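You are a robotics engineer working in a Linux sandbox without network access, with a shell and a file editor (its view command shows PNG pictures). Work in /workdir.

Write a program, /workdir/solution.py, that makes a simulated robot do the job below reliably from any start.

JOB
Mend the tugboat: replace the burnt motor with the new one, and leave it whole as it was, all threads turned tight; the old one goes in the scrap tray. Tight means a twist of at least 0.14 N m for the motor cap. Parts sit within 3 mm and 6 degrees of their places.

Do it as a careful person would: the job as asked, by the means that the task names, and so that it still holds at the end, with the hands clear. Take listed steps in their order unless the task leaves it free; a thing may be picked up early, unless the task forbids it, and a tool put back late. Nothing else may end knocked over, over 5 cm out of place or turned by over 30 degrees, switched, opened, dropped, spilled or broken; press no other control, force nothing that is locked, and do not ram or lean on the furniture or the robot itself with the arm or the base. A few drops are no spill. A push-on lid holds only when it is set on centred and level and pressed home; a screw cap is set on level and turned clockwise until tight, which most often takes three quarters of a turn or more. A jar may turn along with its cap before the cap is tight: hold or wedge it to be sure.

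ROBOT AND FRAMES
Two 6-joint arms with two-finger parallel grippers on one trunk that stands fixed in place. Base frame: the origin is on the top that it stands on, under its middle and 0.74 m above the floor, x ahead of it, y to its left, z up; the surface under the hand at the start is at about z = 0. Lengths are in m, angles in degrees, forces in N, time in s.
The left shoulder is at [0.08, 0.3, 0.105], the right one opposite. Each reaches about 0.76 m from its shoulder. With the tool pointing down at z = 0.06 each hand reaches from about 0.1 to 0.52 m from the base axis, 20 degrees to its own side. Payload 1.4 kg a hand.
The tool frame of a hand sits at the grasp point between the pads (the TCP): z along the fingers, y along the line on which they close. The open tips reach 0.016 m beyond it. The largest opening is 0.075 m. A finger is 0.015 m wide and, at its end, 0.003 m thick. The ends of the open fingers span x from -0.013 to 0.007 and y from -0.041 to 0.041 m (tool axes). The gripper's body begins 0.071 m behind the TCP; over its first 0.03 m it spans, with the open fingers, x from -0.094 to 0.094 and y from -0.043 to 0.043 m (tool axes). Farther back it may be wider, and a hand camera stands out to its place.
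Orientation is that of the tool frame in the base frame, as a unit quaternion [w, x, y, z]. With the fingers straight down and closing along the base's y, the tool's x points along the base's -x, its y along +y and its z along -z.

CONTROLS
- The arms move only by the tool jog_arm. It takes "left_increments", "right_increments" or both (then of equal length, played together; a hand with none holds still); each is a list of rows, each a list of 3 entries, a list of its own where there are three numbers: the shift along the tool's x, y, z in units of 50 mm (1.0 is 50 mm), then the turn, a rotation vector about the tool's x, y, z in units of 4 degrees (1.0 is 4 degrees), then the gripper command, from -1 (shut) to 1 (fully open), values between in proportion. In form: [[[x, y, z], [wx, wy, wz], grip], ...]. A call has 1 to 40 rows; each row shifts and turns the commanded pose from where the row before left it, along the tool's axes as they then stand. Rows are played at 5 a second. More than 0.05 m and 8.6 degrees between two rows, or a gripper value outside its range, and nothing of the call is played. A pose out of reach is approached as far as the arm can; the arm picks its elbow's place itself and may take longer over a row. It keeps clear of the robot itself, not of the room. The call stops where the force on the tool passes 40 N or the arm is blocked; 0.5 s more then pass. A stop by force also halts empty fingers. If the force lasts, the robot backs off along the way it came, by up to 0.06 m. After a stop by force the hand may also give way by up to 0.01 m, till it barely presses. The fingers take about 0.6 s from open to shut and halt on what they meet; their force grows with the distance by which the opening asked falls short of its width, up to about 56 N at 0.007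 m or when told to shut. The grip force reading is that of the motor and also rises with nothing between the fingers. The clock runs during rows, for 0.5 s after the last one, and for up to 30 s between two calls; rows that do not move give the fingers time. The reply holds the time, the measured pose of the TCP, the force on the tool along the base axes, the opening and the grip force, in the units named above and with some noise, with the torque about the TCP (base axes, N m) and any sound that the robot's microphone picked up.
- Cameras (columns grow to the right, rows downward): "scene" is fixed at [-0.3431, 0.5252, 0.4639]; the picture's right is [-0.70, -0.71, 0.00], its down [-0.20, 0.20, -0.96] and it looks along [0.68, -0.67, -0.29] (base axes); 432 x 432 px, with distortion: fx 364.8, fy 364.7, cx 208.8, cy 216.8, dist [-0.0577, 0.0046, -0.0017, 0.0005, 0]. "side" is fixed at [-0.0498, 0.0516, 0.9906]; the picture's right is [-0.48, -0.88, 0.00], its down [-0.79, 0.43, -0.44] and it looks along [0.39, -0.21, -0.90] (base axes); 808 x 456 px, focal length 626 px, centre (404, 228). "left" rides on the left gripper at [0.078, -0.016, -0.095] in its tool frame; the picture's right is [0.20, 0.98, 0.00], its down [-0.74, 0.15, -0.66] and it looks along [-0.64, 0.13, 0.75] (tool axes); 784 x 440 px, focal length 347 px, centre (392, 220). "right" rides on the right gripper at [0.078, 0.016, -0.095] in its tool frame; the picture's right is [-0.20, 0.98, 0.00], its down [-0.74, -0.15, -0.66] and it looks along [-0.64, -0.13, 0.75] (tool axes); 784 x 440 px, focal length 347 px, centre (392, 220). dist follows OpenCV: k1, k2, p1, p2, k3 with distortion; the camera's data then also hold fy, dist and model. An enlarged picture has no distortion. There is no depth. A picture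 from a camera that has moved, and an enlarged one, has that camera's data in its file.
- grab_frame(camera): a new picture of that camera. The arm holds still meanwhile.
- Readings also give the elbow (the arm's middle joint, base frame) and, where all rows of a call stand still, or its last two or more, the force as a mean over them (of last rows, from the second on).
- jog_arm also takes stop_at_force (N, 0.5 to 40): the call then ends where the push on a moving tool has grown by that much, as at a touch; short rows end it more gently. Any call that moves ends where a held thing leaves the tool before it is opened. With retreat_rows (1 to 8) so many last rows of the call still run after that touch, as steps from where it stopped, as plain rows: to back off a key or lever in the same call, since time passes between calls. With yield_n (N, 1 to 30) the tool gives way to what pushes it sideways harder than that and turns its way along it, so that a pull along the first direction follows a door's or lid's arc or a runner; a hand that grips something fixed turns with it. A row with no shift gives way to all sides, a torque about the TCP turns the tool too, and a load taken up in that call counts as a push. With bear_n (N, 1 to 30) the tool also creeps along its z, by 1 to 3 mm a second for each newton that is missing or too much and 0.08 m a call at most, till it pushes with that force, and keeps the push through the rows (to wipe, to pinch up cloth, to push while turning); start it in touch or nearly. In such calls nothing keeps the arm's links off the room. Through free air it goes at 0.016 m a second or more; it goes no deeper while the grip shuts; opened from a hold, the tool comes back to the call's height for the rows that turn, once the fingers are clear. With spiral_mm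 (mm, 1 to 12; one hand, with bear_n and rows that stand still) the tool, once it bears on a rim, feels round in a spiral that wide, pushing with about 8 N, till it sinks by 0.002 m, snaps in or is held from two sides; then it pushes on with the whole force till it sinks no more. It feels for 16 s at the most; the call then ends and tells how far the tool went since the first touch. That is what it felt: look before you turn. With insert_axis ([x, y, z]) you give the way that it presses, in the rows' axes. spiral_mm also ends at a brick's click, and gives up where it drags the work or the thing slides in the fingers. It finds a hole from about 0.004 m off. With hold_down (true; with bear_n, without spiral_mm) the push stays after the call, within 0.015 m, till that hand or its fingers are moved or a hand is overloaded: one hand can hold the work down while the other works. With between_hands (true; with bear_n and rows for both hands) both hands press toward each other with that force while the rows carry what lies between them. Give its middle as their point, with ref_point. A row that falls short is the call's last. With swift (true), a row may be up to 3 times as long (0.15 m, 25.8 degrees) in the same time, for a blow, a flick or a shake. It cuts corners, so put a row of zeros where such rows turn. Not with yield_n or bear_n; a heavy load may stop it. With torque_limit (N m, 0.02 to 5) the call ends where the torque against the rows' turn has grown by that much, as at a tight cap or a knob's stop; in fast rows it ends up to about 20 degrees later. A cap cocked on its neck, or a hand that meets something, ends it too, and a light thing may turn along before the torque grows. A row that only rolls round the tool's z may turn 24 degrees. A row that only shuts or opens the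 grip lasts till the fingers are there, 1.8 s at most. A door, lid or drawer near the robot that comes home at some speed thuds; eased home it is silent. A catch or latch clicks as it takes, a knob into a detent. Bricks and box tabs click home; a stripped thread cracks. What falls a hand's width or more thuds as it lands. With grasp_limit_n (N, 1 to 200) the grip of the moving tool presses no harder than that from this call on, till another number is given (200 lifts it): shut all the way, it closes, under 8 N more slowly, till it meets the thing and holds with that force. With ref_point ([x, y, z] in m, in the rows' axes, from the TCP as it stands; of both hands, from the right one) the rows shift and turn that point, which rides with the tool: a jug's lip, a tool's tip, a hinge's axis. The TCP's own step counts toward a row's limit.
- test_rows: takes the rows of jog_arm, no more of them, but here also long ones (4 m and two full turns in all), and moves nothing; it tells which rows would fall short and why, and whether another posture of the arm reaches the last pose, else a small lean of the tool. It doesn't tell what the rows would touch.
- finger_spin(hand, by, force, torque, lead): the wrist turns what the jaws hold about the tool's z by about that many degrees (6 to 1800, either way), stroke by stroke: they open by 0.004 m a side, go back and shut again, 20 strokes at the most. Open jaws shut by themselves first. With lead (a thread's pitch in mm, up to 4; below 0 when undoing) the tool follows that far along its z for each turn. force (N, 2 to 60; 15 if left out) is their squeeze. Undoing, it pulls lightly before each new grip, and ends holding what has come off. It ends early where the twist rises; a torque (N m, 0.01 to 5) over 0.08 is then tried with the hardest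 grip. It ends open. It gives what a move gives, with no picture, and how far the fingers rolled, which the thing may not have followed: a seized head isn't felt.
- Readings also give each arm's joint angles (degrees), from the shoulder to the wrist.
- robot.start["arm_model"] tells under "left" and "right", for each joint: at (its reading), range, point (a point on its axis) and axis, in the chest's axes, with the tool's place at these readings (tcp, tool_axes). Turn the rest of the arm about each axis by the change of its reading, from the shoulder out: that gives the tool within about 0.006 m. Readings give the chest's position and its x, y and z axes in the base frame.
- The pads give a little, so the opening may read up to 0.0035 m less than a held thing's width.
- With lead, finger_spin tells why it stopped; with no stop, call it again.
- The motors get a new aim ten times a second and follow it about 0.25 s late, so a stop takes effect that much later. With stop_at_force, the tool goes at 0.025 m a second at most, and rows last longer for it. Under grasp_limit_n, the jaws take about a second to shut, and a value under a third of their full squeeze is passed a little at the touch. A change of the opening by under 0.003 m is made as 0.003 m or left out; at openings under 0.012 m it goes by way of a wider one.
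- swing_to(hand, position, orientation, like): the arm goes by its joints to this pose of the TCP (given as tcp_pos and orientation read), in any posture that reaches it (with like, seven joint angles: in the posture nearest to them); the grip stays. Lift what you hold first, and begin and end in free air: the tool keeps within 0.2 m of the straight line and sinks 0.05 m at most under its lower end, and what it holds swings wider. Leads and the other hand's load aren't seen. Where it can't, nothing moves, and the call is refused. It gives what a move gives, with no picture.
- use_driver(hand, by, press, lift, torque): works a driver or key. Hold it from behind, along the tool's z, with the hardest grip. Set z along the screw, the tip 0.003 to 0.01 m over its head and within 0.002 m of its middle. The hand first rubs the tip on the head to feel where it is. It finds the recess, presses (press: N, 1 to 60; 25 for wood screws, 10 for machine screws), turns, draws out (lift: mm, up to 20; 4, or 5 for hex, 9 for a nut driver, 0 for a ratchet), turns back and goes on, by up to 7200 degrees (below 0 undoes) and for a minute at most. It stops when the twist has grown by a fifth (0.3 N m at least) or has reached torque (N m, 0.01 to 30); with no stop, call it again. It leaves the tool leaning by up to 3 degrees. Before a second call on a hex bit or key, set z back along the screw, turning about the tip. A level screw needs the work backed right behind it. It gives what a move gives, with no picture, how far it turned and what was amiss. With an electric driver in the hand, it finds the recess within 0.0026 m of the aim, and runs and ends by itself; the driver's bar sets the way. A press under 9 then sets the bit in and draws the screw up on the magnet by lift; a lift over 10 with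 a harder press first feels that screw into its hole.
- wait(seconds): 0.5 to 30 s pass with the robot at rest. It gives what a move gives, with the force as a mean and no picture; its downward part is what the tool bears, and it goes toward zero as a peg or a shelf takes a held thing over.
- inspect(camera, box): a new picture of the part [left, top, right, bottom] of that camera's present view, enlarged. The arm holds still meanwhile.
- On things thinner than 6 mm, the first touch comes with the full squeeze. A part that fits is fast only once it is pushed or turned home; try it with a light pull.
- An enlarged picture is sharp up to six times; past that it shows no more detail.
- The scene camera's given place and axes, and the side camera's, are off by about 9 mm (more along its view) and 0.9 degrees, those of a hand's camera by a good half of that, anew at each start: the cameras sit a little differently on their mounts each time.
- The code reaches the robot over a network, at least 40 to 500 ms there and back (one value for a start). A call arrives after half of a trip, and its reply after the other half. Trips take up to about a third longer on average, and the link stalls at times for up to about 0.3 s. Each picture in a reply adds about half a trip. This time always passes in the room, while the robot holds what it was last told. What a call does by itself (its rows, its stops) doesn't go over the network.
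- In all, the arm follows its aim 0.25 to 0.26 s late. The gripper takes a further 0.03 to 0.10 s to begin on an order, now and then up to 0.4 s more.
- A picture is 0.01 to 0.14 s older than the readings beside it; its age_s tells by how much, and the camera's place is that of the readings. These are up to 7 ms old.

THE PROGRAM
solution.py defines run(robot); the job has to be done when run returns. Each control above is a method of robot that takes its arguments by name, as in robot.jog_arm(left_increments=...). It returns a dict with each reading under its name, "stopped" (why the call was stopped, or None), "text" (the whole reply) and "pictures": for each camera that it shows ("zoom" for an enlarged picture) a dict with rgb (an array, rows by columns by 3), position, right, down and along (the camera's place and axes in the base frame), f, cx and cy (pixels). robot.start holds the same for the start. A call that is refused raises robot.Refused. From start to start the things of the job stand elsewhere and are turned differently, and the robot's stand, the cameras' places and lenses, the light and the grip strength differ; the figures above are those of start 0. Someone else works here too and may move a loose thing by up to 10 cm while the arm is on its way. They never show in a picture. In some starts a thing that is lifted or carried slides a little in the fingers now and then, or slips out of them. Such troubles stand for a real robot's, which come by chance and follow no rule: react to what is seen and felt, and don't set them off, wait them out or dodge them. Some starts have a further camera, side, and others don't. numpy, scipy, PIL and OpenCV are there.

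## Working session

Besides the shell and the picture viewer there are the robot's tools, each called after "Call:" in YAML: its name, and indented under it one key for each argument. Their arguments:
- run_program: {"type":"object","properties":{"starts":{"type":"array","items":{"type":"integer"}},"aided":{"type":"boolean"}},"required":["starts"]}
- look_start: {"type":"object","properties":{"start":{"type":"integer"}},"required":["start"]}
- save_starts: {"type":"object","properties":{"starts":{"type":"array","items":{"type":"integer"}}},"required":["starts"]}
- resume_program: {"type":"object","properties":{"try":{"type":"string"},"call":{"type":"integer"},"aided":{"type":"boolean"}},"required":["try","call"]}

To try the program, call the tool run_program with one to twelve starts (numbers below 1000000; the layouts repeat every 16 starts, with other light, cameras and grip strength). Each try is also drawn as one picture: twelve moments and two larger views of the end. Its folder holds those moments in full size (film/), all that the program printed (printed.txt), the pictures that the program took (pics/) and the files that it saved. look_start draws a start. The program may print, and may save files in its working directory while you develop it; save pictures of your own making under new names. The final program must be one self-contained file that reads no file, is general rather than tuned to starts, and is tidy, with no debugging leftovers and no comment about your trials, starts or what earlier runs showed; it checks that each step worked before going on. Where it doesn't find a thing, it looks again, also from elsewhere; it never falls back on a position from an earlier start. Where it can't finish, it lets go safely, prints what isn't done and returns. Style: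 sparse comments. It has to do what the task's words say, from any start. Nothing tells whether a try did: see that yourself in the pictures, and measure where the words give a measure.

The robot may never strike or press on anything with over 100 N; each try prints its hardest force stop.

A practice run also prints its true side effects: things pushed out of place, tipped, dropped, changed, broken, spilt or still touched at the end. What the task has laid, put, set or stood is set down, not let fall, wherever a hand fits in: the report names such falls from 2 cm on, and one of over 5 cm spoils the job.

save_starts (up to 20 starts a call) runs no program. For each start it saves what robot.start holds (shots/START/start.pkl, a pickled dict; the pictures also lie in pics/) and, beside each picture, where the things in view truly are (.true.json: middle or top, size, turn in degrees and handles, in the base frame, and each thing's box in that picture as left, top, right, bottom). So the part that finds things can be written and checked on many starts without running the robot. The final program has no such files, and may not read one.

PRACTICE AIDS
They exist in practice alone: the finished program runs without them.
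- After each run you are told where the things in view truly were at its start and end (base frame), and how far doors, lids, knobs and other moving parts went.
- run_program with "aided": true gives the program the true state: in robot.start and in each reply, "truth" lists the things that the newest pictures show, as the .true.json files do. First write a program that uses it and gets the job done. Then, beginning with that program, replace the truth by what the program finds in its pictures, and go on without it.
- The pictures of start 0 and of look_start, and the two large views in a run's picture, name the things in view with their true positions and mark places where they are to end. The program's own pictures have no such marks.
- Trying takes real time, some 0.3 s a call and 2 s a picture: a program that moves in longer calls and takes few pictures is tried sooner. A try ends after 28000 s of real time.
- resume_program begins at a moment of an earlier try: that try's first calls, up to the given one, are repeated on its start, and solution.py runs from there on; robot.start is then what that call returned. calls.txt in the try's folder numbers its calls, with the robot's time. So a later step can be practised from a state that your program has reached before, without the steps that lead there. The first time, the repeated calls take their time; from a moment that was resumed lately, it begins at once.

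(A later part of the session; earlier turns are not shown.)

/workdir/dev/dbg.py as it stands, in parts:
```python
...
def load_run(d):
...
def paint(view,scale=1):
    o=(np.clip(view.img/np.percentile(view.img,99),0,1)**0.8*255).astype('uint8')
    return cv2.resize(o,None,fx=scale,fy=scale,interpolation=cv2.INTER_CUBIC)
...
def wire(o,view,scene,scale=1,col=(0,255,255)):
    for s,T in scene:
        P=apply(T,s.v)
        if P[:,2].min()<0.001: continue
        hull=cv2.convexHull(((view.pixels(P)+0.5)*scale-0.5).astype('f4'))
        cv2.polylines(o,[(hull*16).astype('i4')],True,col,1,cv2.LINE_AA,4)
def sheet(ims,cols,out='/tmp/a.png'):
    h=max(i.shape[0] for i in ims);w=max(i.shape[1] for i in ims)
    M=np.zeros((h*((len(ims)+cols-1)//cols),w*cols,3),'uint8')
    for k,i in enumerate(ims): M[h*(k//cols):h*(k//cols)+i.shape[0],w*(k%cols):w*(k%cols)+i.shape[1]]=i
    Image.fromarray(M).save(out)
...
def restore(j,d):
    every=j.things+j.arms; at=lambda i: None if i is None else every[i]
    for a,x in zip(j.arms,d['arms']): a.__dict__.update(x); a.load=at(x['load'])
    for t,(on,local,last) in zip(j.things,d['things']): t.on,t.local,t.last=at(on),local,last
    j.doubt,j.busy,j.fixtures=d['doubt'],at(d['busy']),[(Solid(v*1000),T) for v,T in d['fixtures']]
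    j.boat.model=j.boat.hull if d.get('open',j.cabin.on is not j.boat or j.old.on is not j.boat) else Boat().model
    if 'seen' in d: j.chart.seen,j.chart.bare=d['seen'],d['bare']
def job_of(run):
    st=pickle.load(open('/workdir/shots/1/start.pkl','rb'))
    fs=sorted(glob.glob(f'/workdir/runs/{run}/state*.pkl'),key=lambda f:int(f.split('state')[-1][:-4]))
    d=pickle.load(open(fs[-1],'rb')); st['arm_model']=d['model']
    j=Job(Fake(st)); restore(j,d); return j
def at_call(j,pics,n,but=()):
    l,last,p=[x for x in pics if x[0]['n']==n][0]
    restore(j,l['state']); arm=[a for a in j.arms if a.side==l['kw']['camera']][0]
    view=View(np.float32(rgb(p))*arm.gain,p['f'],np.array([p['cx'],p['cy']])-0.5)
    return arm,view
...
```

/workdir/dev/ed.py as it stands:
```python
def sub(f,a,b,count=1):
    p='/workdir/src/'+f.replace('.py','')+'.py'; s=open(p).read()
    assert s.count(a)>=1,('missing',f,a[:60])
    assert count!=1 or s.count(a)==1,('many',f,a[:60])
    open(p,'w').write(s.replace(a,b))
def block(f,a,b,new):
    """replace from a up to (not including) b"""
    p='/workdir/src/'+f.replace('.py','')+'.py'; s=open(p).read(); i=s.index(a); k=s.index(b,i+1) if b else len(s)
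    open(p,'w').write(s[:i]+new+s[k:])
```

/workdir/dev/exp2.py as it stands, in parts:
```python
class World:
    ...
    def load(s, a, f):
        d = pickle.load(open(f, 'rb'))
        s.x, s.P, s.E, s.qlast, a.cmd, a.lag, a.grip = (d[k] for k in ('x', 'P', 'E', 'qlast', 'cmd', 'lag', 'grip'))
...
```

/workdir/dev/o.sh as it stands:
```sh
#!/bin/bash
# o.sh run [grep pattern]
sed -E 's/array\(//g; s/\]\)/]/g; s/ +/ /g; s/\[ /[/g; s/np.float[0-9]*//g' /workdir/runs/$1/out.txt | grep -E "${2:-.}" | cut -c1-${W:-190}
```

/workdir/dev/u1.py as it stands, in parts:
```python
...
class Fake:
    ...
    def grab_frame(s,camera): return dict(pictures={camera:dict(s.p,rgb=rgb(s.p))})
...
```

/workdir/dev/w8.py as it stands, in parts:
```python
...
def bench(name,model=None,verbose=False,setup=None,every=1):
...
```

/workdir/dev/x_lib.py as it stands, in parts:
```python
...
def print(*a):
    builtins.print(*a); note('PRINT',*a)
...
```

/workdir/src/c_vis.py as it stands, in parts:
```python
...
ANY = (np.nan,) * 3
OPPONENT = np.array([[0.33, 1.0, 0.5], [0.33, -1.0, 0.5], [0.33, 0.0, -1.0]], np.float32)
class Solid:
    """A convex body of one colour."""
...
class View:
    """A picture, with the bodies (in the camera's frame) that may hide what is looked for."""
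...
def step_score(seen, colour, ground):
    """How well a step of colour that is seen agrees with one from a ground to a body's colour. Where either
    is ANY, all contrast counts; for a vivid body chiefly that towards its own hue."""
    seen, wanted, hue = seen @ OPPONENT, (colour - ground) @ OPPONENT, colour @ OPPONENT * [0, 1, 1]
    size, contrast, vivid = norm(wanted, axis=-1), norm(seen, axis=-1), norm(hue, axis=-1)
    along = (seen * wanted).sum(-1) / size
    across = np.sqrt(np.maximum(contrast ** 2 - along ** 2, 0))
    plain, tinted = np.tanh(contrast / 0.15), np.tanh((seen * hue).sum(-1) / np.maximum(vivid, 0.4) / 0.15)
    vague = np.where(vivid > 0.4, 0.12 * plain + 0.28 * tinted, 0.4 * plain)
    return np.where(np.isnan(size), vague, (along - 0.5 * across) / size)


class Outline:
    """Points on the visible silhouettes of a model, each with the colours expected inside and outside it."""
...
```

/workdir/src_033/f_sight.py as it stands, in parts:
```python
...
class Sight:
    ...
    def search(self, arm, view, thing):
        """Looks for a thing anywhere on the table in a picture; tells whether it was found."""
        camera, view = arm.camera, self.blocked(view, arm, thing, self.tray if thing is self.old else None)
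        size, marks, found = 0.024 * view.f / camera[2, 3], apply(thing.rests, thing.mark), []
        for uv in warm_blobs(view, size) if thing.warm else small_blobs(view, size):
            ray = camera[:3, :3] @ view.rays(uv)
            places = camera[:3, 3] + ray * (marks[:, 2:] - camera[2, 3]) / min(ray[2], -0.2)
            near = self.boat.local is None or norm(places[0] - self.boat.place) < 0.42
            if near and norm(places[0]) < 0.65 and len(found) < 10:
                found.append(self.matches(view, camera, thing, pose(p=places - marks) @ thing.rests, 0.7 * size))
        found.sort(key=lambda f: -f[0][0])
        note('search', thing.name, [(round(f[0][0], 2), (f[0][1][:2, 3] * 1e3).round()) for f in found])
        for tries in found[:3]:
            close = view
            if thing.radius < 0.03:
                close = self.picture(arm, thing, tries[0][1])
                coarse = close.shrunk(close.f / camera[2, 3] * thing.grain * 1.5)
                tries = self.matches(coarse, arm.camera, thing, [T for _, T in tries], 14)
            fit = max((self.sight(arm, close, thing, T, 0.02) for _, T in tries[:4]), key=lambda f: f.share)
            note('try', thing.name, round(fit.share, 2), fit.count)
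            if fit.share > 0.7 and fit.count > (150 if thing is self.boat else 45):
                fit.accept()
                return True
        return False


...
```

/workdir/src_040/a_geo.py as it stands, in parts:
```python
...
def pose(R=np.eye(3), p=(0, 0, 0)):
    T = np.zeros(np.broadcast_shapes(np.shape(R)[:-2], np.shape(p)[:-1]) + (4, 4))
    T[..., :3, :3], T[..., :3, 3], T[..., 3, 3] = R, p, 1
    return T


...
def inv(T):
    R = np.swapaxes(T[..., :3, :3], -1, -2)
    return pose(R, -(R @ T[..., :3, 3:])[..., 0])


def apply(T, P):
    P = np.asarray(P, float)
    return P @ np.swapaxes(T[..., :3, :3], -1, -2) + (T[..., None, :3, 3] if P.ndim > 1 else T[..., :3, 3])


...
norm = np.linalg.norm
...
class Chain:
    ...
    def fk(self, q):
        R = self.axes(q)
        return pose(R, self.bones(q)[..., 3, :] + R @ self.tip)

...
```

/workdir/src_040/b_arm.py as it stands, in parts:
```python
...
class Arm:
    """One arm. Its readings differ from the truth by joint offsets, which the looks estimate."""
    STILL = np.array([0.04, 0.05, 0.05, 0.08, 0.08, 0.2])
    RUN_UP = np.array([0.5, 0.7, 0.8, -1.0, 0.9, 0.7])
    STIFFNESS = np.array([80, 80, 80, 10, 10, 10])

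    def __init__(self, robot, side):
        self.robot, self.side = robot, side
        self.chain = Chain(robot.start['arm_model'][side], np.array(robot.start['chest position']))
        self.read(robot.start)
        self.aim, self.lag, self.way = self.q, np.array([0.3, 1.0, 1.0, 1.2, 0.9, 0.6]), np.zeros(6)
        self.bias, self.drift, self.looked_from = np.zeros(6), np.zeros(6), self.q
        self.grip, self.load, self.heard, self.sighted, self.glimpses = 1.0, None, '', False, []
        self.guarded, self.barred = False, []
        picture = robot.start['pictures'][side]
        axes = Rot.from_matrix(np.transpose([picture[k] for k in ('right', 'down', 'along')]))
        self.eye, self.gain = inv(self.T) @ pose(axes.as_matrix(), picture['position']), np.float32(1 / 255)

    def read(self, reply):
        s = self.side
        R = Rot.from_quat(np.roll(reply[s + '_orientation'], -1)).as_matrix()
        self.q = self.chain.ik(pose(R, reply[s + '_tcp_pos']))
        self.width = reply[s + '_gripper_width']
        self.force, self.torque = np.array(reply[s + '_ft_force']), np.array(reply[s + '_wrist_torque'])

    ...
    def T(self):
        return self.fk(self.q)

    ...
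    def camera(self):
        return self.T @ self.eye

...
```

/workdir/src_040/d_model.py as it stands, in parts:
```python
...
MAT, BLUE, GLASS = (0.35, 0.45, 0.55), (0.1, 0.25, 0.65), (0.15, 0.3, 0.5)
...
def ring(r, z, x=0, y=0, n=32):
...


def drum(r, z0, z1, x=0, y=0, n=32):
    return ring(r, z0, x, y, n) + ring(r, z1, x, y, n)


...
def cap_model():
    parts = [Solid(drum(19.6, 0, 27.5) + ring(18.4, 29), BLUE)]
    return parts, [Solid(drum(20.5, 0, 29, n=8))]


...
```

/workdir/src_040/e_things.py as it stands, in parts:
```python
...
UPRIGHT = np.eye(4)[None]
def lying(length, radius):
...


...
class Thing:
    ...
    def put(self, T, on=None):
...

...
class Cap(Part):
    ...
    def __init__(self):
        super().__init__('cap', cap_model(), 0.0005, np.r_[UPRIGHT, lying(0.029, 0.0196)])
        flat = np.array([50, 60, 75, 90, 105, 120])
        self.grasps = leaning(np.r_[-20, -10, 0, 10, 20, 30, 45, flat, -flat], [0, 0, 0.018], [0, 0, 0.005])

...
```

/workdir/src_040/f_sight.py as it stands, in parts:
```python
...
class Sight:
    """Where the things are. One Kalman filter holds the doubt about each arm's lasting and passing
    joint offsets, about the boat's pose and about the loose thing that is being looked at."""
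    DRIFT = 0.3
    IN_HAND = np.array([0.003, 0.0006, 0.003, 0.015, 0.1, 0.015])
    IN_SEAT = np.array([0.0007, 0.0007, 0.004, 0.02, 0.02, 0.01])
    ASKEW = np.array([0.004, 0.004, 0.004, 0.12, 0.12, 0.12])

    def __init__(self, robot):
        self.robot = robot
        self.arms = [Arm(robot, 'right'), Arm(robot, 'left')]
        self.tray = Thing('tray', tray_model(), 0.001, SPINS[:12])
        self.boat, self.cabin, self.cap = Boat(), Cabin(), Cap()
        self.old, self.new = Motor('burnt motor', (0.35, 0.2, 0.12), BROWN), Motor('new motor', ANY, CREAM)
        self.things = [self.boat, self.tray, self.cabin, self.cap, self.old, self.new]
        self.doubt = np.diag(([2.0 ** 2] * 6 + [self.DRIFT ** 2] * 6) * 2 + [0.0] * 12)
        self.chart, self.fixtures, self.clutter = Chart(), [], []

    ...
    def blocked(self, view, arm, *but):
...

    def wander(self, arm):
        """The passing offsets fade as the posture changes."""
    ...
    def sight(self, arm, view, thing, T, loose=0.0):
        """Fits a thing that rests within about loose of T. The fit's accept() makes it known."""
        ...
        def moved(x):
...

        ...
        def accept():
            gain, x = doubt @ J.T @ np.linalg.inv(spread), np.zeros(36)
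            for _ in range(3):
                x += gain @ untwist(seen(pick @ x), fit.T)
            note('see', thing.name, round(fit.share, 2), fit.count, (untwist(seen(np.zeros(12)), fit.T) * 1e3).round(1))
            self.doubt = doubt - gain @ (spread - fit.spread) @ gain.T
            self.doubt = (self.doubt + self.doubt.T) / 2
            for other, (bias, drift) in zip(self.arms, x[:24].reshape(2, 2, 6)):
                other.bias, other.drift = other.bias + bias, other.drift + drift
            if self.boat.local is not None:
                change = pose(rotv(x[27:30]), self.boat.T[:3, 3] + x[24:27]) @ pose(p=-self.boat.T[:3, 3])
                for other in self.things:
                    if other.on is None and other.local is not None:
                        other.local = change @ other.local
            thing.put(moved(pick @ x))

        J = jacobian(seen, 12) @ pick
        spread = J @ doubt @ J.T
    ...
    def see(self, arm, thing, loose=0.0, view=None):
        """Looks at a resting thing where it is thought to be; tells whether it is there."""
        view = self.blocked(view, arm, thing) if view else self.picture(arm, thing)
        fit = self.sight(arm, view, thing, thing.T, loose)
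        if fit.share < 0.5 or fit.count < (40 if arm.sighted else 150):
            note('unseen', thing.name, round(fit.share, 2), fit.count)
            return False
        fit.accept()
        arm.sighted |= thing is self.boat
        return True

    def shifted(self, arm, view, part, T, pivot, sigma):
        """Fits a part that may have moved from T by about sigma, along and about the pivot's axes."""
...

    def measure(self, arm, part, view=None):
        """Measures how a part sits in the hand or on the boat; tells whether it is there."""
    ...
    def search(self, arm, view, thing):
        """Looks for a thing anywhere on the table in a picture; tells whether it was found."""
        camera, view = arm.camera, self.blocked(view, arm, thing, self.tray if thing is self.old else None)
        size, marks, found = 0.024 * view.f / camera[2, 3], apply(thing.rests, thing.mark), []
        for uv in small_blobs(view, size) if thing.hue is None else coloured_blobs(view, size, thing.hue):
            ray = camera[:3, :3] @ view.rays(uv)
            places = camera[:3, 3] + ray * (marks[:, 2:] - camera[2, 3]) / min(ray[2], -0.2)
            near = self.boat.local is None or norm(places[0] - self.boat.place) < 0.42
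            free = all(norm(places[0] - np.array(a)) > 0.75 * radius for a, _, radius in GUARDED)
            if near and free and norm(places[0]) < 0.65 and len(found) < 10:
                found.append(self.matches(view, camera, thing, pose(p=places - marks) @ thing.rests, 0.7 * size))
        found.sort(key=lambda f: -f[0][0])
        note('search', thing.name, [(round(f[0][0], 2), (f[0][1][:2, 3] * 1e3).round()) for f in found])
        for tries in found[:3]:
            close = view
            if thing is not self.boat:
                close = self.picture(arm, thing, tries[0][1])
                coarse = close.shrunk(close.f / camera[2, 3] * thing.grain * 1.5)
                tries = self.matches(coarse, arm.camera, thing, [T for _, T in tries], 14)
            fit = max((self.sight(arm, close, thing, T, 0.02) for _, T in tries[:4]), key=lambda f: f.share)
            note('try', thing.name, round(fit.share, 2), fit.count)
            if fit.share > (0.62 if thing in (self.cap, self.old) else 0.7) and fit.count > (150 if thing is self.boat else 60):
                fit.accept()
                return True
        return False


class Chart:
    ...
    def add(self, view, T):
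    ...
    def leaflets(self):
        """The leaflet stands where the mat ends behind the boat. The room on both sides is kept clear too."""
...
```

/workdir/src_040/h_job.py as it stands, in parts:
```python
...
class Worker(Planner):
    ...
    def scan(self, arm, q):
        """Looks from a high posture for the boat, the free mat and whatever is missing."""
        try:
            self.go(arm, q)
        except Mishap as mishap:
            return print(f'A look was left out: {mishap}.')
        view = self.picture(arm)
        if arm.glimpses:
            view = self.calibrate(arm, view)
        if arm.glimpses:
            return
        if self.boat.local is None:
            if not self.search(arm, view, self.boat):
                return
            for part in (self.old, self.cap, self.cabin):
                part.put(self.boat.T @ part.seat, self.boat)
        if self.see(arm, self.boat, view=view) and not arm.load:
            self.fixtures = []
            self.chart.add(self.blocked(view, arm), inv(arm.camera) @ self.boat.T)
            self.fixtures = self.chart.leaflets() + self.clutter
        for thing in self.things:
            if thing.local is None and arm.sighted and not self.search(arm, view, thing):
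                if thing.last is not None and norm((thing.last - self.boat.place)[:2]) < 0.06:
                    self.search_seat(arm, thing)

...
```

View /tmp/a.png

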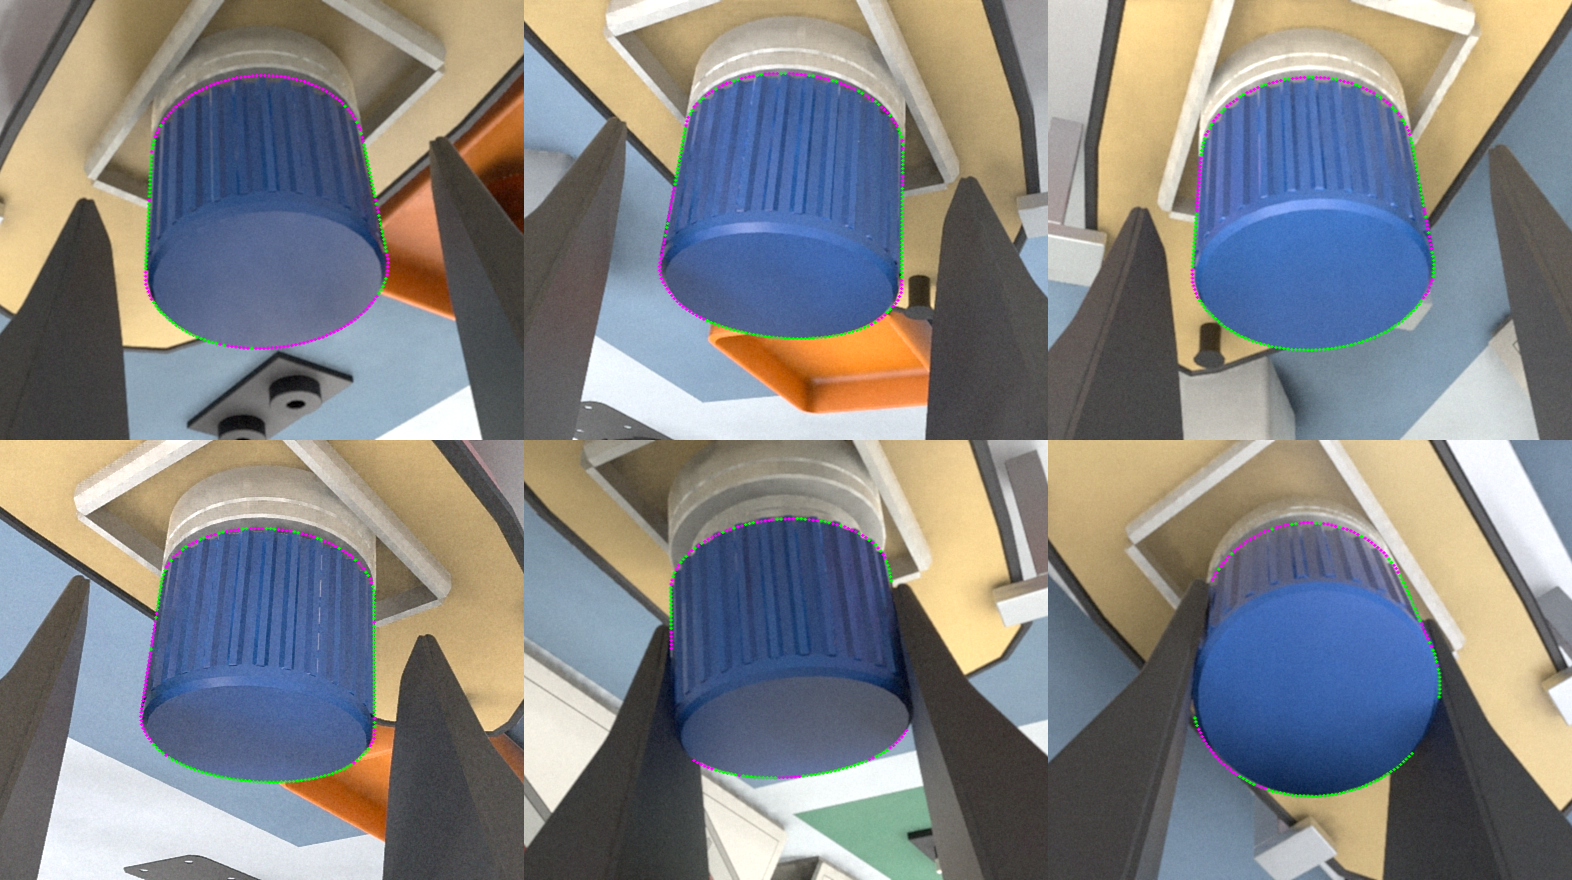

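```bash
cd /workdir/dev; cat > w9.py <<'E'
exec(open('/workdir/dev/w8.py').read())
import sys,re
CACHE2='/tmp/capbench2.pkl'
if not os.path.exists(CACHE2):
    E=[]
    for run in sorted(glob.glob('/workdir/runs/037*')+glob.glob('/workdir/runs/040*')):
        run=os.path.basename(run); log,pics=load_run(run); txt=open(f'/workdir/runs/{run}/out.txt').read(); tried=set(re.findall(r'\[(\d+)\] try',txt))
        ns=[int(n) for n in re.findall(r'\[(\d+)\] (?:see|measure) cap',txt) if n not in tried]
        for k,n in enumerate(ns):
            l,last,p=[x for x in pics if x[0]['n']==n][0]; on=l['state']['things'][3][0]
            if on is None and k%2 or on==0 and (k%5==0 or (run[-2:],n) in (('81',310),('85',59))):
                t=[t for t in l['r'].get('truth',[]) if t['name']=='motor cap']
                E.append((run,n,l['state'],l['kw']['camera'],{k:p[k] for k in('file','f','cx','cy')},t[0] if t else None))
    pickle.dump(E,open(CACHE2,'wb'))
E=pickle.load(open(CACHE2,'rb'))
def bench2(name):
    S=[];Tb=[]
    for run,n,state,cam,p,t in E:
        j=J[run]; restore(j,state); arm=[a for a in j.arms if a.side==cam][0]; j.wander(arm); part=j.cap
        view=j.blocked(View(np.float32(rgb(p))*arm.gain,p['f'],np.array([p['cx'],p['cy']])-0.5),arm,part)
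        if part.on is None: Tb.append(j.sight(arm,view,part,part.T,0.012).share)
        else:
            fit=j.shifted(arm,view,part,part.T,part.T,j.IN_SEAT); T=inv(j.boat.T)@arm.camera@fit.T
            S.append((fit.share,(T[2,3]+0.0145-t['centre'][2])*1e3 if t else 0,norm(T[:2,3])*1e3))
    S=np.array(S); print('    seat share %.2f'%S[:,0].mean(),np.sort(S[:,0])[:3],'z %.2f %.2f max %.1f'%(S[:,1].mean(),S[:,1].std(),abs(S[:,1]).max()),'miss %.2f %.1f'%(S[:,2].mean(),S[:,2].max()),'table %.2f'%np.mean(Tb),np.sort(Tb)[:3],flush=True)
def scorer(a,b,clip):
    def step_score(seen, colour, ground):
        seen, wanted, hue = seen @ OPPONENT, (colour - ground) @ OPPONENT, colour @ OPPONENT * [0, 1, 1]
        size, contrast, vivid = norm(wanted, axis=-1), norm(seen, axis=-1), norm(hue, axis=-1)
        along = (seen * wanted).sum(-1) / size
        across = np.sqrt(np.maximum(contrast ** 2 - along ** 2, 0))
        plain, tinted = np.tanh(contrast / 0.15), np.tanh((seen * hue).sum(-1) / np.maximum(vivid, 0.4) / 0.15)
        vague = np.where(vivid > 0.4, a * plain + b * np.maximum(tinted,clip), 0.4 * plain)
        return np.where(np.isnan(size), vague, (along - 0.5 * across) / size)
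    return step_score
M0=[Solid(drum(19.6,0,27.5)+ring(18.4,29),BLUE)]
M1=[Solid(drum(19.8,0,25.5)+ring(19.1,28)+ring(18.3,29),BLUE)]
M2=[Solid(drum(19.7,0,26)+ring(19.2,28)+ring(18.4,29),BLUE)]
def go(a,b,clip,grain,m):
    global step_score
    step_score=scorer(a,b,clip); name=str((a,b,clip,grain,m))
    bench(name,[M0,M1,M2][m],setup=lambda j:setattr(j.cap,'grain',grain)); bench2(name)
for v in sys.argv[1:]: go(*eval(v))
E
export OMP_NUM_THREADS=1; python3 w9.py; python3 w9.py .4,0,0,.0005,0 .2,.2,0,.0005,0 .2,.2,0,.0008,0 .14,.26,0,.0008,0 > /tmp/a.txt & python3 w9.py .2,.2,0,.0008,1 .2,.2,0,.0008,2 .14,.26,0,.0008,2 .14,.26,0,.0005,2; wait; cat /tmp/a.txt
```

```text
(0.2, 0.2, 0, 0.0008, 1) n 219 upd 1.0 tilt 1.2 z 0.3 0.55 >1.5 6 | on 54 z -0.08 0.52 [0.8 0.8 3. ] miss 0.33 [0.6 0.6 0.7]
    seat share 0.88 [0.74 0.74 0.74] z 0.40 0.38 max 1.2 miss 0.48 1.7 table 0.83 [0.74 0.78 0.79]
(0.2, 0.2, 0, 0.0008, 2) n 219 upd 1.0 tilt 1.23 z 0.36 0.56 >1.5 7 | on 54 z -0.02 0.52 [0.5 0.9 3. ] miss 0.46 [0.7 0.7 0.8]
    seat share 0.87 [0.74 0.75 0.76] z 0.45 0.36 max 1.2 miss 0.68 1.8 table 0.83 [0.76 0.77 0.78]
(0.14, 0.26, 0, 0.0008, 2) n 219 upd 1.0 tilt 1.22 z 0.34 0.56 >1.5 7 | on 54 z -0.03 0.52 [0.7 1.  3. ] miss 0.44 [0.7 0.7 0.7]
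    seat share 0.86 [0.69 0.75 0.75] z 0.44 0.35 max 1.2 miss 0.64 1.5 table 0.82 [0.77 0.78 0.79]
(0.14, 0.26, 0, 0.0005, 2) n 219 upd 0.991 tilt 1.47 z 0.39 0.57 >1.5 8 | on 54 z 0.06 0.5 [0.8 0.9 2.9] miss 0.48 [0.8 0.8 1. ]
    seat share 0.79 [0.63 0.63 0.66] z 0.54 0.37 max 1.3 miss 0.81 1.6 table 0.71 [0.61 0.63 0.64]
(0.4, 0, 0, 0.0005, 0) n 219 upd 1.0 tilt 1.56 z 0.77 0.75 >1.5 20 | on 54 z 0.77 1.22 [3.8 3.8 3.9] miss 1.74 [4.3 4.5 4.6]
    seat share 0.78 [0.59 0.59 0.6 ] z 0.71 0.42 max 2.2 miss 1.14 3.5 table 0.70 [0.6  0.6  0.64]
(0.2, 0.2, 0, 0.0005, 0) n 219 upd 0.991 tilt 1.57 z 0.56 0.55 >1.5 8 | on 54 z 0.25 0.48 [0.7 1.  3.2] miss 0.72 [1.2 1.2 1.5]
    seat share 0.76 [0.59 0.59 0.61] z 0.66 0.38 max 1.4 miss 1.03 2.1 table 0.67 [0.58 0.59 0.6 ]
(0.2, 0.2, 0, 0.0008, 0) n 219 upd 1.0 tilt 1.44 z 0.49 0.6 >1.5 8 | on 54 z 0.09 0.58 [0.8 1.1 3.1] miss 0.69 [1.  1.1 1.2]
    seat share 0.86 [0.72 0.73 0.73] z 0.54 0.38 max 1.4 miss 0.85 1.9 table 0.80 [0.67 0.71 0.72]
(0.14, 0.26, 0, 0.0008, 0) n 219 upd 1.0 tilt 1.38 z 0.47 0.62 >1.5 8 | on 54 z 0.07 0.57 [0.9 1.1 3.1] miss 0.68 [1.1 1.1 1.1]
    seat share 0.84 [0.71 0.72 0.72] z 0.52 0.37 max 1.4 miss 0.82 1.8 table 0.80 [0.66 0.7  0.72]
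```

```bash
cd /workdir; cat > /tmp/e.py <<'E'
exec(open('/workdir/dev/ed.py').read())
sub('c_vis',"np.where(vivid > 0.4, 0.12 * plain + 0.28 * tinted, 0.4 * plain)","0.2 * (plain + np.where(vivid > 0.4, np.maximum(tinted, 0), plain))")
sub('d_model',"Solid(drum(19.6, 0, 27.5) + ring(18.4, 29), BLUE)","Solid(drum(19.8, 0, 25.5) + ring(19.1, 28) + ring(18.3, 29), BLUE)")
sub('e_things',"cap_model(), 0.0005, np.r_[UPRIGHT, lying(0.029, 0.0196)]","cap_model(), 0.0008, np.r_[UPRIGHT, lying(0.029, 0.0198)]")
sub('f_sight',"(150 if thing is self.boat else 60)","(150 if thing is self.boat else 45)")
sub('f_sight',"    DRIFT = 0.3\n","    OFFSETS, DRIFT = [1.2, 0.8, 0.8, 2.2, 1.5, 2.5], 0.5\n")
sub('f_sight',"np.diag(([2.0 ** 2] * 6 + [self.DRIFT ** 2] * 6) * 2 + [0.0] * 12)","np.diag(np.square((self.OFFSETS + [self.DRIFT] * 6) * 2 + [0] * 12))")
sub('f_sight',"""            thing.put(moved(pick @ x))
""","""            thing.put(moved(pick @ x))
            arm.sighted |= thing is self.boat
""")
sub('f_sight',"""        arm.sighted |= thing is self.boat
        return True
""","""        return True
""")
sub('b_arm',"self.bias, self.drift, self.looked_from = np.zeros(6), np.zeros(6), self.q","self.bias, self.drift, self.looked_from = self.SAG, np.zeros(6), self.q")
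sub('b_arm',"    STIFFNESS =","    SAG = np.array([0, 0.5, -0.4, 0.5, 0, 0])\n    STIFFNESS =")
sub('b_arm',"self.eye, self.gain = inv(self.T) @ pose(","self.eye, self.gain = inv(self.chain.fk(self.q)) @ pose(")
block('h_job',"        if self.boat.local is None:\n            if not self.search","        for thing in self.things:","""        first = self.boat.local is None
        if (self.search(arm, view, self.boat) if first else self.see(arm, self.boat, view=view)) and not arm.load:
            for part in (self.old, self.cap, self.cabin) * first:
                part.put(self.boat.T @ part.seat, self.boat)
            self.fixtures = []
            self.chart.add(self.blocked(view, arm), inv(arm.camera) @ self.boat.T)
            self.fixtures = self.chart.leaflets() + self.clutter
""")
E
python3 /tmp/e.py; W=200 dev/o.sh 040_start90 "measure|steer|insert|clasp|target" | awk -F'[][]' '$2>=236 && $2<=390' | cut -c1-150
```

```text
[242] steer new motor [-1.24 -1.84 -0.21] 0.6
[244] steer new motor [1.51 1.21 0.4 ] 0.6
[246] steer new motor [-0.64 0.69 -0.72] 0.2
[247] clasp new motor 0.0226 0.024 TRUE 247 [0.356, 0.186, 0.012] 90 [-0.002, 0.026]
[249] measure new motor 0.59 118 [0.3 -0.1 -0.9 -5.8 20.9 7.4] TRUE 249 [0.355, 0.186, 0.042] 90 [0.029, 0.056]
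[249] target new motor 1.9 [350.17 40.56 45.39]
[252] measure new motor 0.69 138 [-0.2 0. 0.3 0.5 5.7 -0.2] TRUE 252 [0.343, 0.042, 0.093] 0 [0.075, 0.11]
[255] measure new motor 0.69 139 [-0.1 0. 0.1 -0. -1.2 0.1] TRUE 255 [0.348, 0.039, 0.089] 1 [0.071, 0.106]
[255] steer new motor [-0.4 0.22 0.42] 0.1
[258] measure new motor 0.67 133 [1.2 -0.3 -1.4 2.1 -15.7 0.5] TRUE 258 [0.347, 0.038, 0.082] 1 [0.064, 0.1]
[258] steer new motor [1.37 -0.21 -0.84] 1.2
[261] measure new motor 0.93 146 [-1.3 0.3 1.6 -0.7 14.3 -1.2] TRUE 261 [0.348, 0.038, 0.077] 1 [0.059, 0.094]
[261] insert new motor [0. 0.] [0.96 0.37] 13.6 [-4.8 2.9 7.3] TRUE 261 [0.348, 0.038, 0.077] 1 [0.059, 0.094]
[264] measure new motor 0.9 117 [-0. 0.1 -0. 0.5 -1.6 -1.6] TRUE 264 [0.349, 0.038, 0.077] 2 [0.059, 0.095]
[264] insert new motor [-0.67 -0.26] [1.18 0.67] 13.5 [-3.3 3.9 8.8] TRUE 264 [0.349, 0.038, 0.077] 2 [0.059, 0.095]
[267] measure new motor 0.88 118 [-0.1 0. 0.1 -0.1 -0.2 -0.7] TRUE 267 [0.352, 0.036, 0.077] 2 [0.059, 0.095]
[267] insert new motor [-1.08 -0.49] [3.44 4.56] 13.9 [-1. -0.5 5.6] TRUE 267 [0.352, 0.036, 0.077] 2 [0.059, 0.095]
[270] measure new motor 0.88 115 [0. -0. -0. 0.1 -0.4 -0.6] TRUE 270 [0.349, 0.039, 0.077] 2 [0.059, 0.095]
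[270] insert new motor [-1.98 -1.39] [0.76 1.47] 13.7 [-1.2 -1.6 5. ] TRUE 270 [0.349, 0.039, 0.077] 2 [0.059, 0.095]
[273] measure new motor 0.89 110 [0. -0. -0. -0.4 -0.5 0.3] TRUE 273 [0.348, 0.04, 0.075] 1 [0.057, 0.093]
[273] insert new motor [-2.21 -1.83] [-0.24 0.2 ] 12.0 [-2.2 0.9 7. ] TRUE 273 [0.348, 0.04, 0.075] 1 [0.057, 0.093]
[276] measure new motor 0.81 116 [-3. 0.1 1. 3.3 267.7 -7.8] TRUE 276 [0.349, 0.038, 0.077] 11 [0.058, 0.097]
[276] insert new motor lowered 14.5 [-4.7 3.1 10.8] TRUE 276 [0.349, 0.038, 0.077] 11 [0.058, 0.097]
[279] measure new motor 0.83 64 [-0.4 0.1 0.3 -0.7 25.6 0.1] TRUE 279 [0.347, 0.04, 0.074] 1 [0.056, 0.091]
[279] insert new motor [-2.14 -1.89] [-1.85 -0.17] 10.0 [-1.3 -1.5 4.8] TRUE 279 [0.347, 0.04, 0.074] 1 [0.056, 0.091]
[282] measure new motor 0.0 0 [0. -0. 0. 0. -0. 0.] TRUE 282 [0.347, 0.04, 0.063] 1 [0.045, 0.081]
[284] measure new motor 0.86 175 [-0.1 -0.1 -0.1 -1. 16.8 1.9] TRUE 284 [0.347, 0.04, 0.097] 1 [0.079, 0.115]
[284] target new motor inf [350.22 40.57 45.38]
[284] target new motor 1.4 [357.8 223.08 12. ]
[287] measure new motor 0.69 142 [0.3 -0.1 -0.5 -1.8 -6. -0.2] TRUE 287 [0.362, 0.24, 0.045] 89 [0.031, 0.06]
[297] steer new motor [-1.71 -1.45 -1.25] 0.7
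[299] steer new motor [0.6 0.02 -0.59] 0.3
[300] clasp new motor 0.0226 0.0241 TRUE 300 [0.357, 0.238, 0.012] 90 [-0.002, 0.026]
[302] measure new motor 0.6 126 [1.3 0.1 -1.2 3.1 5. -8.5] TRUE 302 [0.358, 0.238, 0.044] 90 [0.03, 0.057]
[302] target new motor 1.9 [350.22 40.58 45.38]
[305] measure new motor 0.66 140 [-0.3 0.2 0.4 1.5 3.7 -4.8] TRUE 305 [0.346, 0.04, 0.092] 1 [0.075, 0.11]
[308] measure new motor 0.67 139 [-0. -0. 0.1 -0.8 2.6 0.9] TRUE 308 [0.347, 0.039, 0.09] 1 [0.072, 0.108]
[308] steer new motor [-0.13 -0. -1.18] 0.4
[311] measure new motor 0.67 138 [1.2 -0.5 -1.5 0.6 -3.2 3.8] TRUE 311 [0.348, 0.039, 0.082] 1 [0.064, 0.099]
[311] steer new motor [0.58 -1.6 -0.61] 0.3
[314] measure new motor 0.79 142 [-0.6 0.3 0.7 1.9 -3.7 -1.8] TRUE 314 [0.349, 0.034, 0.077] 2 [0.059, 0.095]
[314] insert new motor [0. 0.] [4.49 1.9 ] 13.8 [-1.1 -0.4 4.8] TRUE 314 [0.349, 0.034, 0.077] 2 [0.059, 0.095]
[317] measure new motor 0.91 124 [-0.9 0.2 1.1 -1.2 0.4 -0.7] TRUE 317 [0.347, 0.039, 0.075] 1 [0.057, 0.093]
[317] insert new motor [-2.1 -1.33] [0.37 0.44] 12.3 [-2.3 0.5 4.4] TRUE 317 [0.347, 0.039, 0.075] 1 [0.057, 0.093]
[320] measure new motor 0.88 112 [-0.9 0.1 0.3 -1. 60.2 0.4] TRUE 320 [0.348, 0.039, 0.076] 1 [0.058, 0.093]
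[320] insert new motor lowered 12.6 [-4.4 6.3 11.5] TRUE 320 [0.348, 0.039, 0.076] 1 [0.058, 0.093]
[323] measure new motor 0.9 113 [0.1 -0. -0.1 -0.5 9.5 0.1] TRUE 323 [0.347, 0.04, 0.075] 1 [0.057, 0.093]
[323] insert new motor [-2.23 -1.49] [-0.03 0.31] 11.8 [-1.1 1.4 6.1] TRUE 323 [0.347, 0.04, 0.075] 1 [0.057, 0.093]
[326] measure new motor 0.81 101 [-0.3 -0. -0. -1.5 39.1 1.9] TRUE 326 [0.347, 0.039, 0.075] 2 [0.057, 0.093]
[326] insert new motor lowered 11.6 [-3.9 6.6 11.3] TRUE 326 [0.347, 0.039, 0.075] 2 [0.057, 0.093]
[329] measure new motor 0.83 102 [-0.1 -0. 0.1 -1.5 5.7 1.9] TRUE 329 [0.347, 0.04, 0.075] 1 [0.057, 0.093]
[329] insert new motor [-2.22 -1.58] [-0.23 0.17] 11.7 [-0.7 2.3 6.4] TRUE 329 [0.347, 0.04, 0.075] 1 [0.057, 0.093]
[332] measure new motor 0.77 94 [-1.1 -0.1 0.3 -2.2 111. 5.2] TRUE 332 [0.347, 0.039, 0.075] 3 [0.057, 0.094]
[332] insert new motor lowered 11.8 [-4.5 5.4 10.5] TRUE 332 [0.347, 0.039, 0.075] 3 [0.057, 0.094]
[335] measure new motor 0.8 90 [0. -0. 0. -0.3 6.5 0. ] TRUE 335 [0.347, 0.039, 0.075] 3 [0.057, 0.094]
[335] insert new motor [-2.15 -1.63] [-0.05 0.48] 11.1 [-1.1 0.8 6.1] TRUE 335 [0.347, 0.039, 0.075] 3 [0.057, 0.094]
[338] measure new motor 0.89 64 [-1.5 0. 0.7 -2. 102.2 1.7] TRUE 338 [0.348, 0.038, 0.076] 3 [0.058, 0.095]
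[338] insert new motor lowered 12.3 [-3. 6.6 9.7] TRUE 338 [0.348, 0.038, 0.076] 3 [0.058, 0.095]
[341] measure new motor 0.0 0 [0. -0. 0. -0. -0. -0.] TRUE 341 [0.346, 0.04, 0.073] 2 [0.055, 0.091]
[343] measure new motor 0.84 174 [0.3 -0.1 -0.3 -0.8 -2. -1.4] TRUE 343 [0.346, 0.041, 0.104] 2 [0.086, 0.122]
[343] target new motor inf [350.3 40.55 45.37]
[343] target new motor 1.4 [293.49 212.94 12. ]
[346] measure new motor 0.72 150 [0.3 -0.1 -0.5 -0.7 -5.4 -1.6] TRUE 346 [0.299, 0.227, 0.047] 89 [0.033, 0.061]
[356] steer new motor [-0.98 1.06 0.32] 0.4
[358] steer new motor [1.71 0.78 -0.47] 0.1
[360] steer new motor [0.51 0.14 0.3 ] 0.2
[361] clasp new motor 0.0226 0.0241 TRUE 361 [0.299, 0.229, 0.012] 90 [-0.002, 0.026]
[363] measure new motor 0.62 128 [0. 0.6 -0.3 2.9 -5. -10. ] TRUE 363 [0.299, 0.229, 0.046] 90 [0.032, 0.06]
[363] target new motor 1.9 [350.29 40.57 45.37]
[366] measure new motor 0.66 141 [1.1 -0.3 -1.3 3. 20.5 -4.8] TRUE 366 [0.345, 0.043, 0.092] 1 [0.074, 0.11]
[369] measure new motor 0.63 129 [-0.1 -0. 0.1 -1.4 0.5 2.6] TRUE 369 [0.349, 0.038, 0.09] 2 [0.072, 0.108]
[369] steer new motor [-1.35 1.62 -0.97] 0.9
[372] measure new motor 0.65 132 [1.2 -0.5 -1.5 -1.1 -4.3 6. ] TRUE 372 [0.346, 0.039, 0.082] 1 [0.065, 0.1]
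[372] steer new motor [2.1 -1.93 -1.28] 0.3
[375] measure new motor 0.64 130 [0.1 -0. -0.1 -0.5 0.9 -0.1] TRUE 375 [0.347, 0.038, 0.083] 1 [0.065, 0.101]
[375] steer new motor [1.13 -0.58 -1.86] 0.1
[378] measure new motor 0.84 127 [-1.1 0.5 1.4 3. -4.2 -6.1] TRUE 378 [0.352, 0.036, 0.077] 2 [0.059, 0.095]
[378] insert new motor [0. 0.] [3.1 4.73] 13.8 [-1.1 -0.2 4.6] TRUE 378 [0.352, 0.036, 0.077] 2 [0.059, 0.095]
[381] measure new motor 0.91 116 [-0.4 0.1 0.5 -1.2 -3.8 0.3] TRUE 381 [0.347, 0.041, 0.072] 1 [0.054, 0.09]
[381] insert new motor [-2.1 -2.1] [-0.94 -0.22] 9.3 [-1.5 -0.9 3.4] TRUE 381 [0.347, 0.041, 0.072] 1 [0.054, 0.09]
[384] measure new motor 0.86 77 [0.2 -0.1 -0.3 -1.4 21.2 2.2] TRUE 384 [0.347, 0.04, 0.063] 1 [0.045, 0.081]
[384] insert new motor lowered 0.0 [-1.6 2.3 6.5] TRUE 384 [0.347, 0.04, 0.063] 1 [0.045, 0.081]
[388] measure new motor 0.85 104 [0.2 0.1 0.1 2.3 -0.1 0.2] TRUE 388 [0.347, 0.04, 0.063] 0 [0.046, 0.081]
```

```bash
cd /workdir; cat > /tmp/t.py <<'E'
import sys; exec(open('/workdir/dev/dbg.py').read())
ims=[]
run='040_start90'; j=job_of(run); log,pics=load_run(run)
for n in (279,282,341,384):
    arm,view=at_call(j,pics,n); j.wander(arm); part=j.new; view=j.blocked(view,arm,part)
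    o=paint(view); T=inv(arm.camera)@part.T; wire(o,view,[(s,T) for s in part.model]); wire(o,view,view.blocks,1,(255,0,0)); ims.append(o)
    print(n,len(Outline(view,part.model,T,ANY).points),part.height, apply(inv(j.boat.T),arm.camera[:3,3]))
    j.measure(arm,part,view)
sheet(ims,2)
E
python3 /tmp/t.py
```

```text
279 80 0.010222963977465478 [-0.11 -0.08  0.03]
measure new motor 0.8 63 [-0.4  0.1  0.3 -0.2 22.3  0.6]
282 0 -0.0001404487048672562 [-0.11 -0.08  0.01]
measure new motor 0.0 0 [ 0.  0. -0.  0. -0.  0.]
341 0 0.01008951570051124 [-0.12 -0.05  0.02]
measure new motor 0.0 0 [ 0.  0.  0. -0. -0. -0.]
384 96 0.0005203203987026034 [-0.13 -0.05  0.05]
measure new motor 0.86 77 [ 0.2 -0.1 -0.3 -1.4 21.   2.2]
```

View /tmp/a.png

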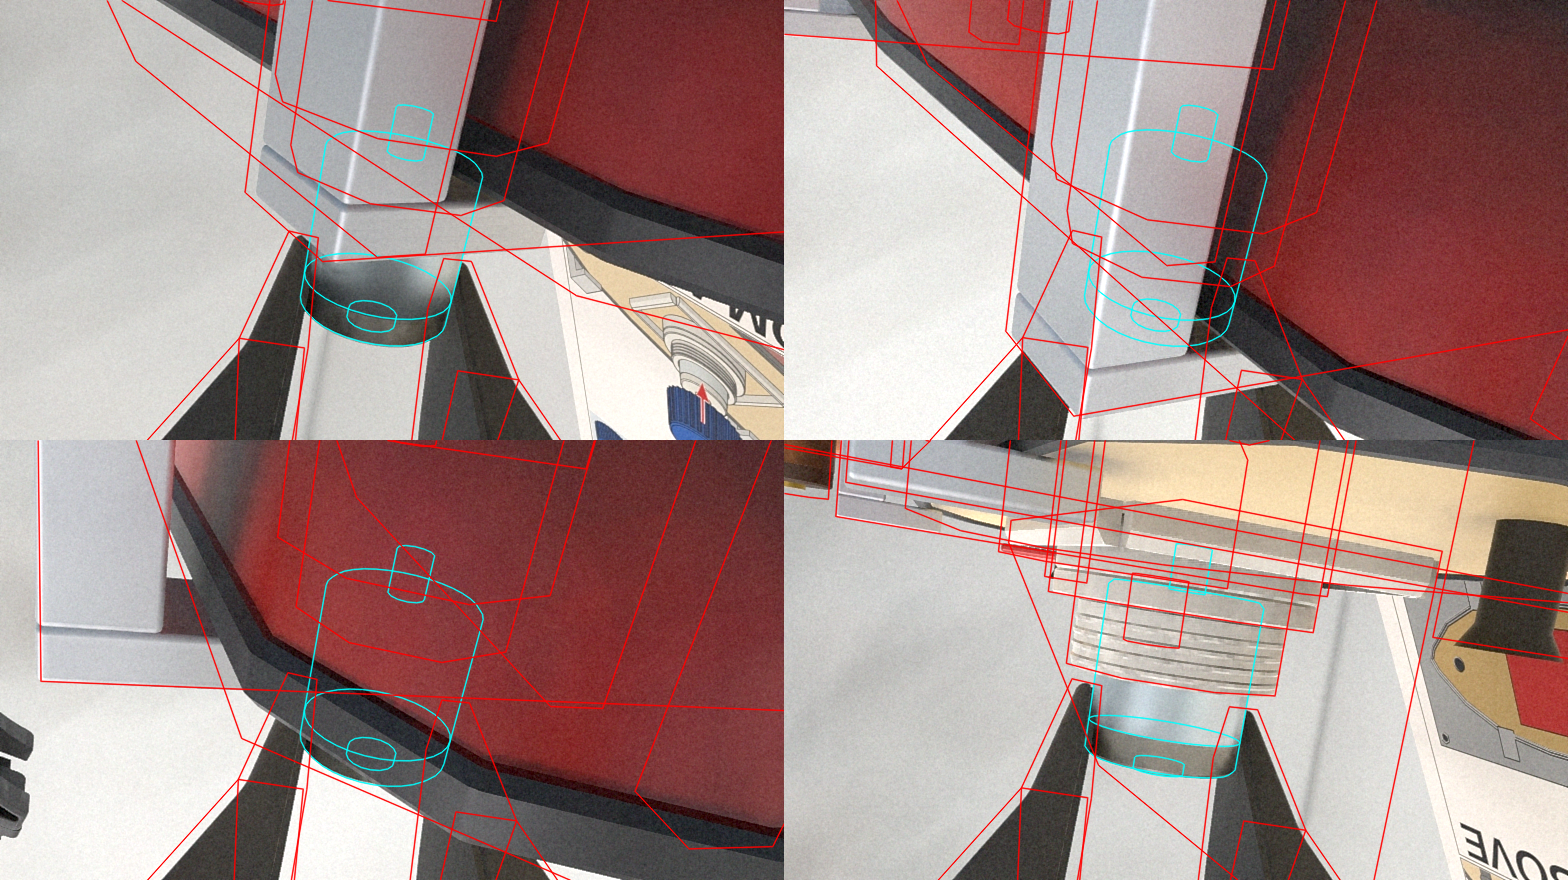

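```bash
cd /workdir; for r in runs/033* runs/034* runs/037* runs/040*; do b=$(basename $r); echo "$b: $(W=200 dev/o.sh $b 'choose new' | tail -1 | awk '{print $5,$7}') $(W=200 dev/o.sh $b 'insert new' | sed -E 's/^\[[0-9]+\] insert new motor //; s/^\[[^]]*\] \[[^]]*\] //; s/ \[[^]]*\] TRUE [0-9]+ \[[^]]*\] ([0-9]+).*/\/\1/; s/lowered /L/' | head -22 | tr '\n' ' ' | cut -c1-200)"; done; echo; for r in runs/037* runs/040*; do b=$(basename $r); echo "$b: $(W=200 dev/o.sh $b 'insert cabin' | sed -E 's/^\[[0-9]+\] insert cabin //; s/^\[[^]]*\] \[[^]]*\] //; s/ \[[^]]*\] TRUE [0-9]+ \[[^]]*\] ([0-9]+).*/\/\1/; s/lowered /L/' | head -22 | tr '\n' ' ' | cut -c1-200)"; done
```

```text
033_start32:  
033_start35: left 1 10.5/1 
033_start38: right 1 12.5/1 14.6/0 7.8/0 
033_start39: left 6 9.6/3 
034_start48: left 14 15.7/2 13.7/2 13.7/2 13.6/3 12.5/0 10.3/2 13.2/2 13.6/1 13.2/1 13.2/1 15.4/1 16.0/2 13.8/1 13.7/1 13.8/2 13.9/2 12.7/1 12.7/1 13.8/1 13.7/2 13.4/1 12.0/1 
034_start49: right 7 9.9/1 
034_start52: right 6 
034_start53: left 1 12.8/0 7.2/1 
034_start56: right 4 10.0/0 
034_start58: left 14 13.4/1 13.3/1 11.9/1 13.8/18 1.9/1 12.5/6 13.8/2 9.1/1 
034_start61:  
037_start64: left 7 13.2/1 5.1/0 L0.5/0 
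037_start66: left 2 9.3/1 L0.9/1 
037_start68: left 4 9.9/1 L1.8/1 
037_start73: left 1 8.6/0 L0.7/1 
037_start75: right 1 14.4/1 14.3/1 14.4/2 10.6/1 L-0.0/1 
037_start76: left 2 6.6/0 L0.6/0 
037_start77: left 1 13.3/3 7.0/9 L5.7/8 12.6/1 12.6/1 14.6/1 13.1/1 12.6/1 14.7/1 13.6/1 14.7/1 13.8/1 10.4/1 L6.0/1 
037_start78: right 8 11.4/1 L10.9/4 11.0/1 L-0.3/2 
040_start80: left 14 10.1/1 L0.1/1 
040_start81: left 14 13.6/2 14.0/2 13.7/2 13.7/2 9.4/2 L0.3/2 
040_start83: right 1 5.3/0 L0.4/0 
040_start85: left 0 14.1/2 14.1/1 10.4/1 L0.2/1 
040_start86: left 1 7.1/0 L0.6/1 
040_start87: right 14 13.6/2 10.9/1 L-0.1/1 
040_start88: right 0 12.1/1 L0.3/0 
040_start90: left 14 13.6/1 13.5/2 13.9/2 13.7/2 12.0/1 L14.5/11 10.0/1 13.8/2 12.3/1 L12.6/1 11.8/1 L11.6/2 11.7/1 L11.8/3 11.1/3 L12.3/3 13.8/2 9.3/1 L0.0/1 
040_start95: left 2 8.7/1 L0.5/1 
040_start98: left 1 

037_start64: 1.6/0 L0.9/0 
037_start66: 5.2/1 1.3/0 L1.1/0 
037_start68: 1.7/0 L0.9/0 
037_start73: 2.2/1 L1.2/1 
037_start75: 3.8/1 L3.8/1 3.4/1 L0.5/0 
037_start76: 1.3/1 L1.3/1 
037_start77: 2.4/0 L0.8/0 
037_start78: 1.6/0 L0.9/0 
040_start80: 0.8/0 L0.8/0 
040_start81: 1.5/0 L0.8/0 
040_start83: 4.9/0 1.2/0 L1.1/0 
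040_start85: 1.0/0 L0.8/0 
040_start86: 2.0/1 L1.2/1 
040_start87: 4.6/0 1.3/1 L1.0/1 
040_start88: 3.2/1 L0.9/1 
040_start90: 4.8/0 4.9/1 5.1/1 5.1/1 5.2/1 1.1/0 L1.1/0 
040_start95: 4.7/1 4.7/0 1.7/0 L0.9/0 
040_start98: 
```

```bash
cd /workdir; cat > solution.py <<'E'
def run(robot):
    def show(tag):
        r = robot.grab_frame(camera='left')
        print(tag, [(t['name'], t.get('centre'), t.get('tilt')) for t in r.get('truth', []) if 'new' in t['name']])
    show('before')
    robot.jog_arm(left_increments=[[[0, 0, 0], [0, 0, 0], 0.12]] * 3)
    show('after')
E
grep -n "^ *27[0-6] " runs/040_start90/calls.txt
```

```text
270:270 434.8 s inspect
271:271 436.6 s jog_arm
272:272 436.6 s grab_frame
273:273 437.1 s inspect
274:274 439.0 s jog_arm
275:275 439.1 s grab_frame
276:276 439.4 s inspect
```

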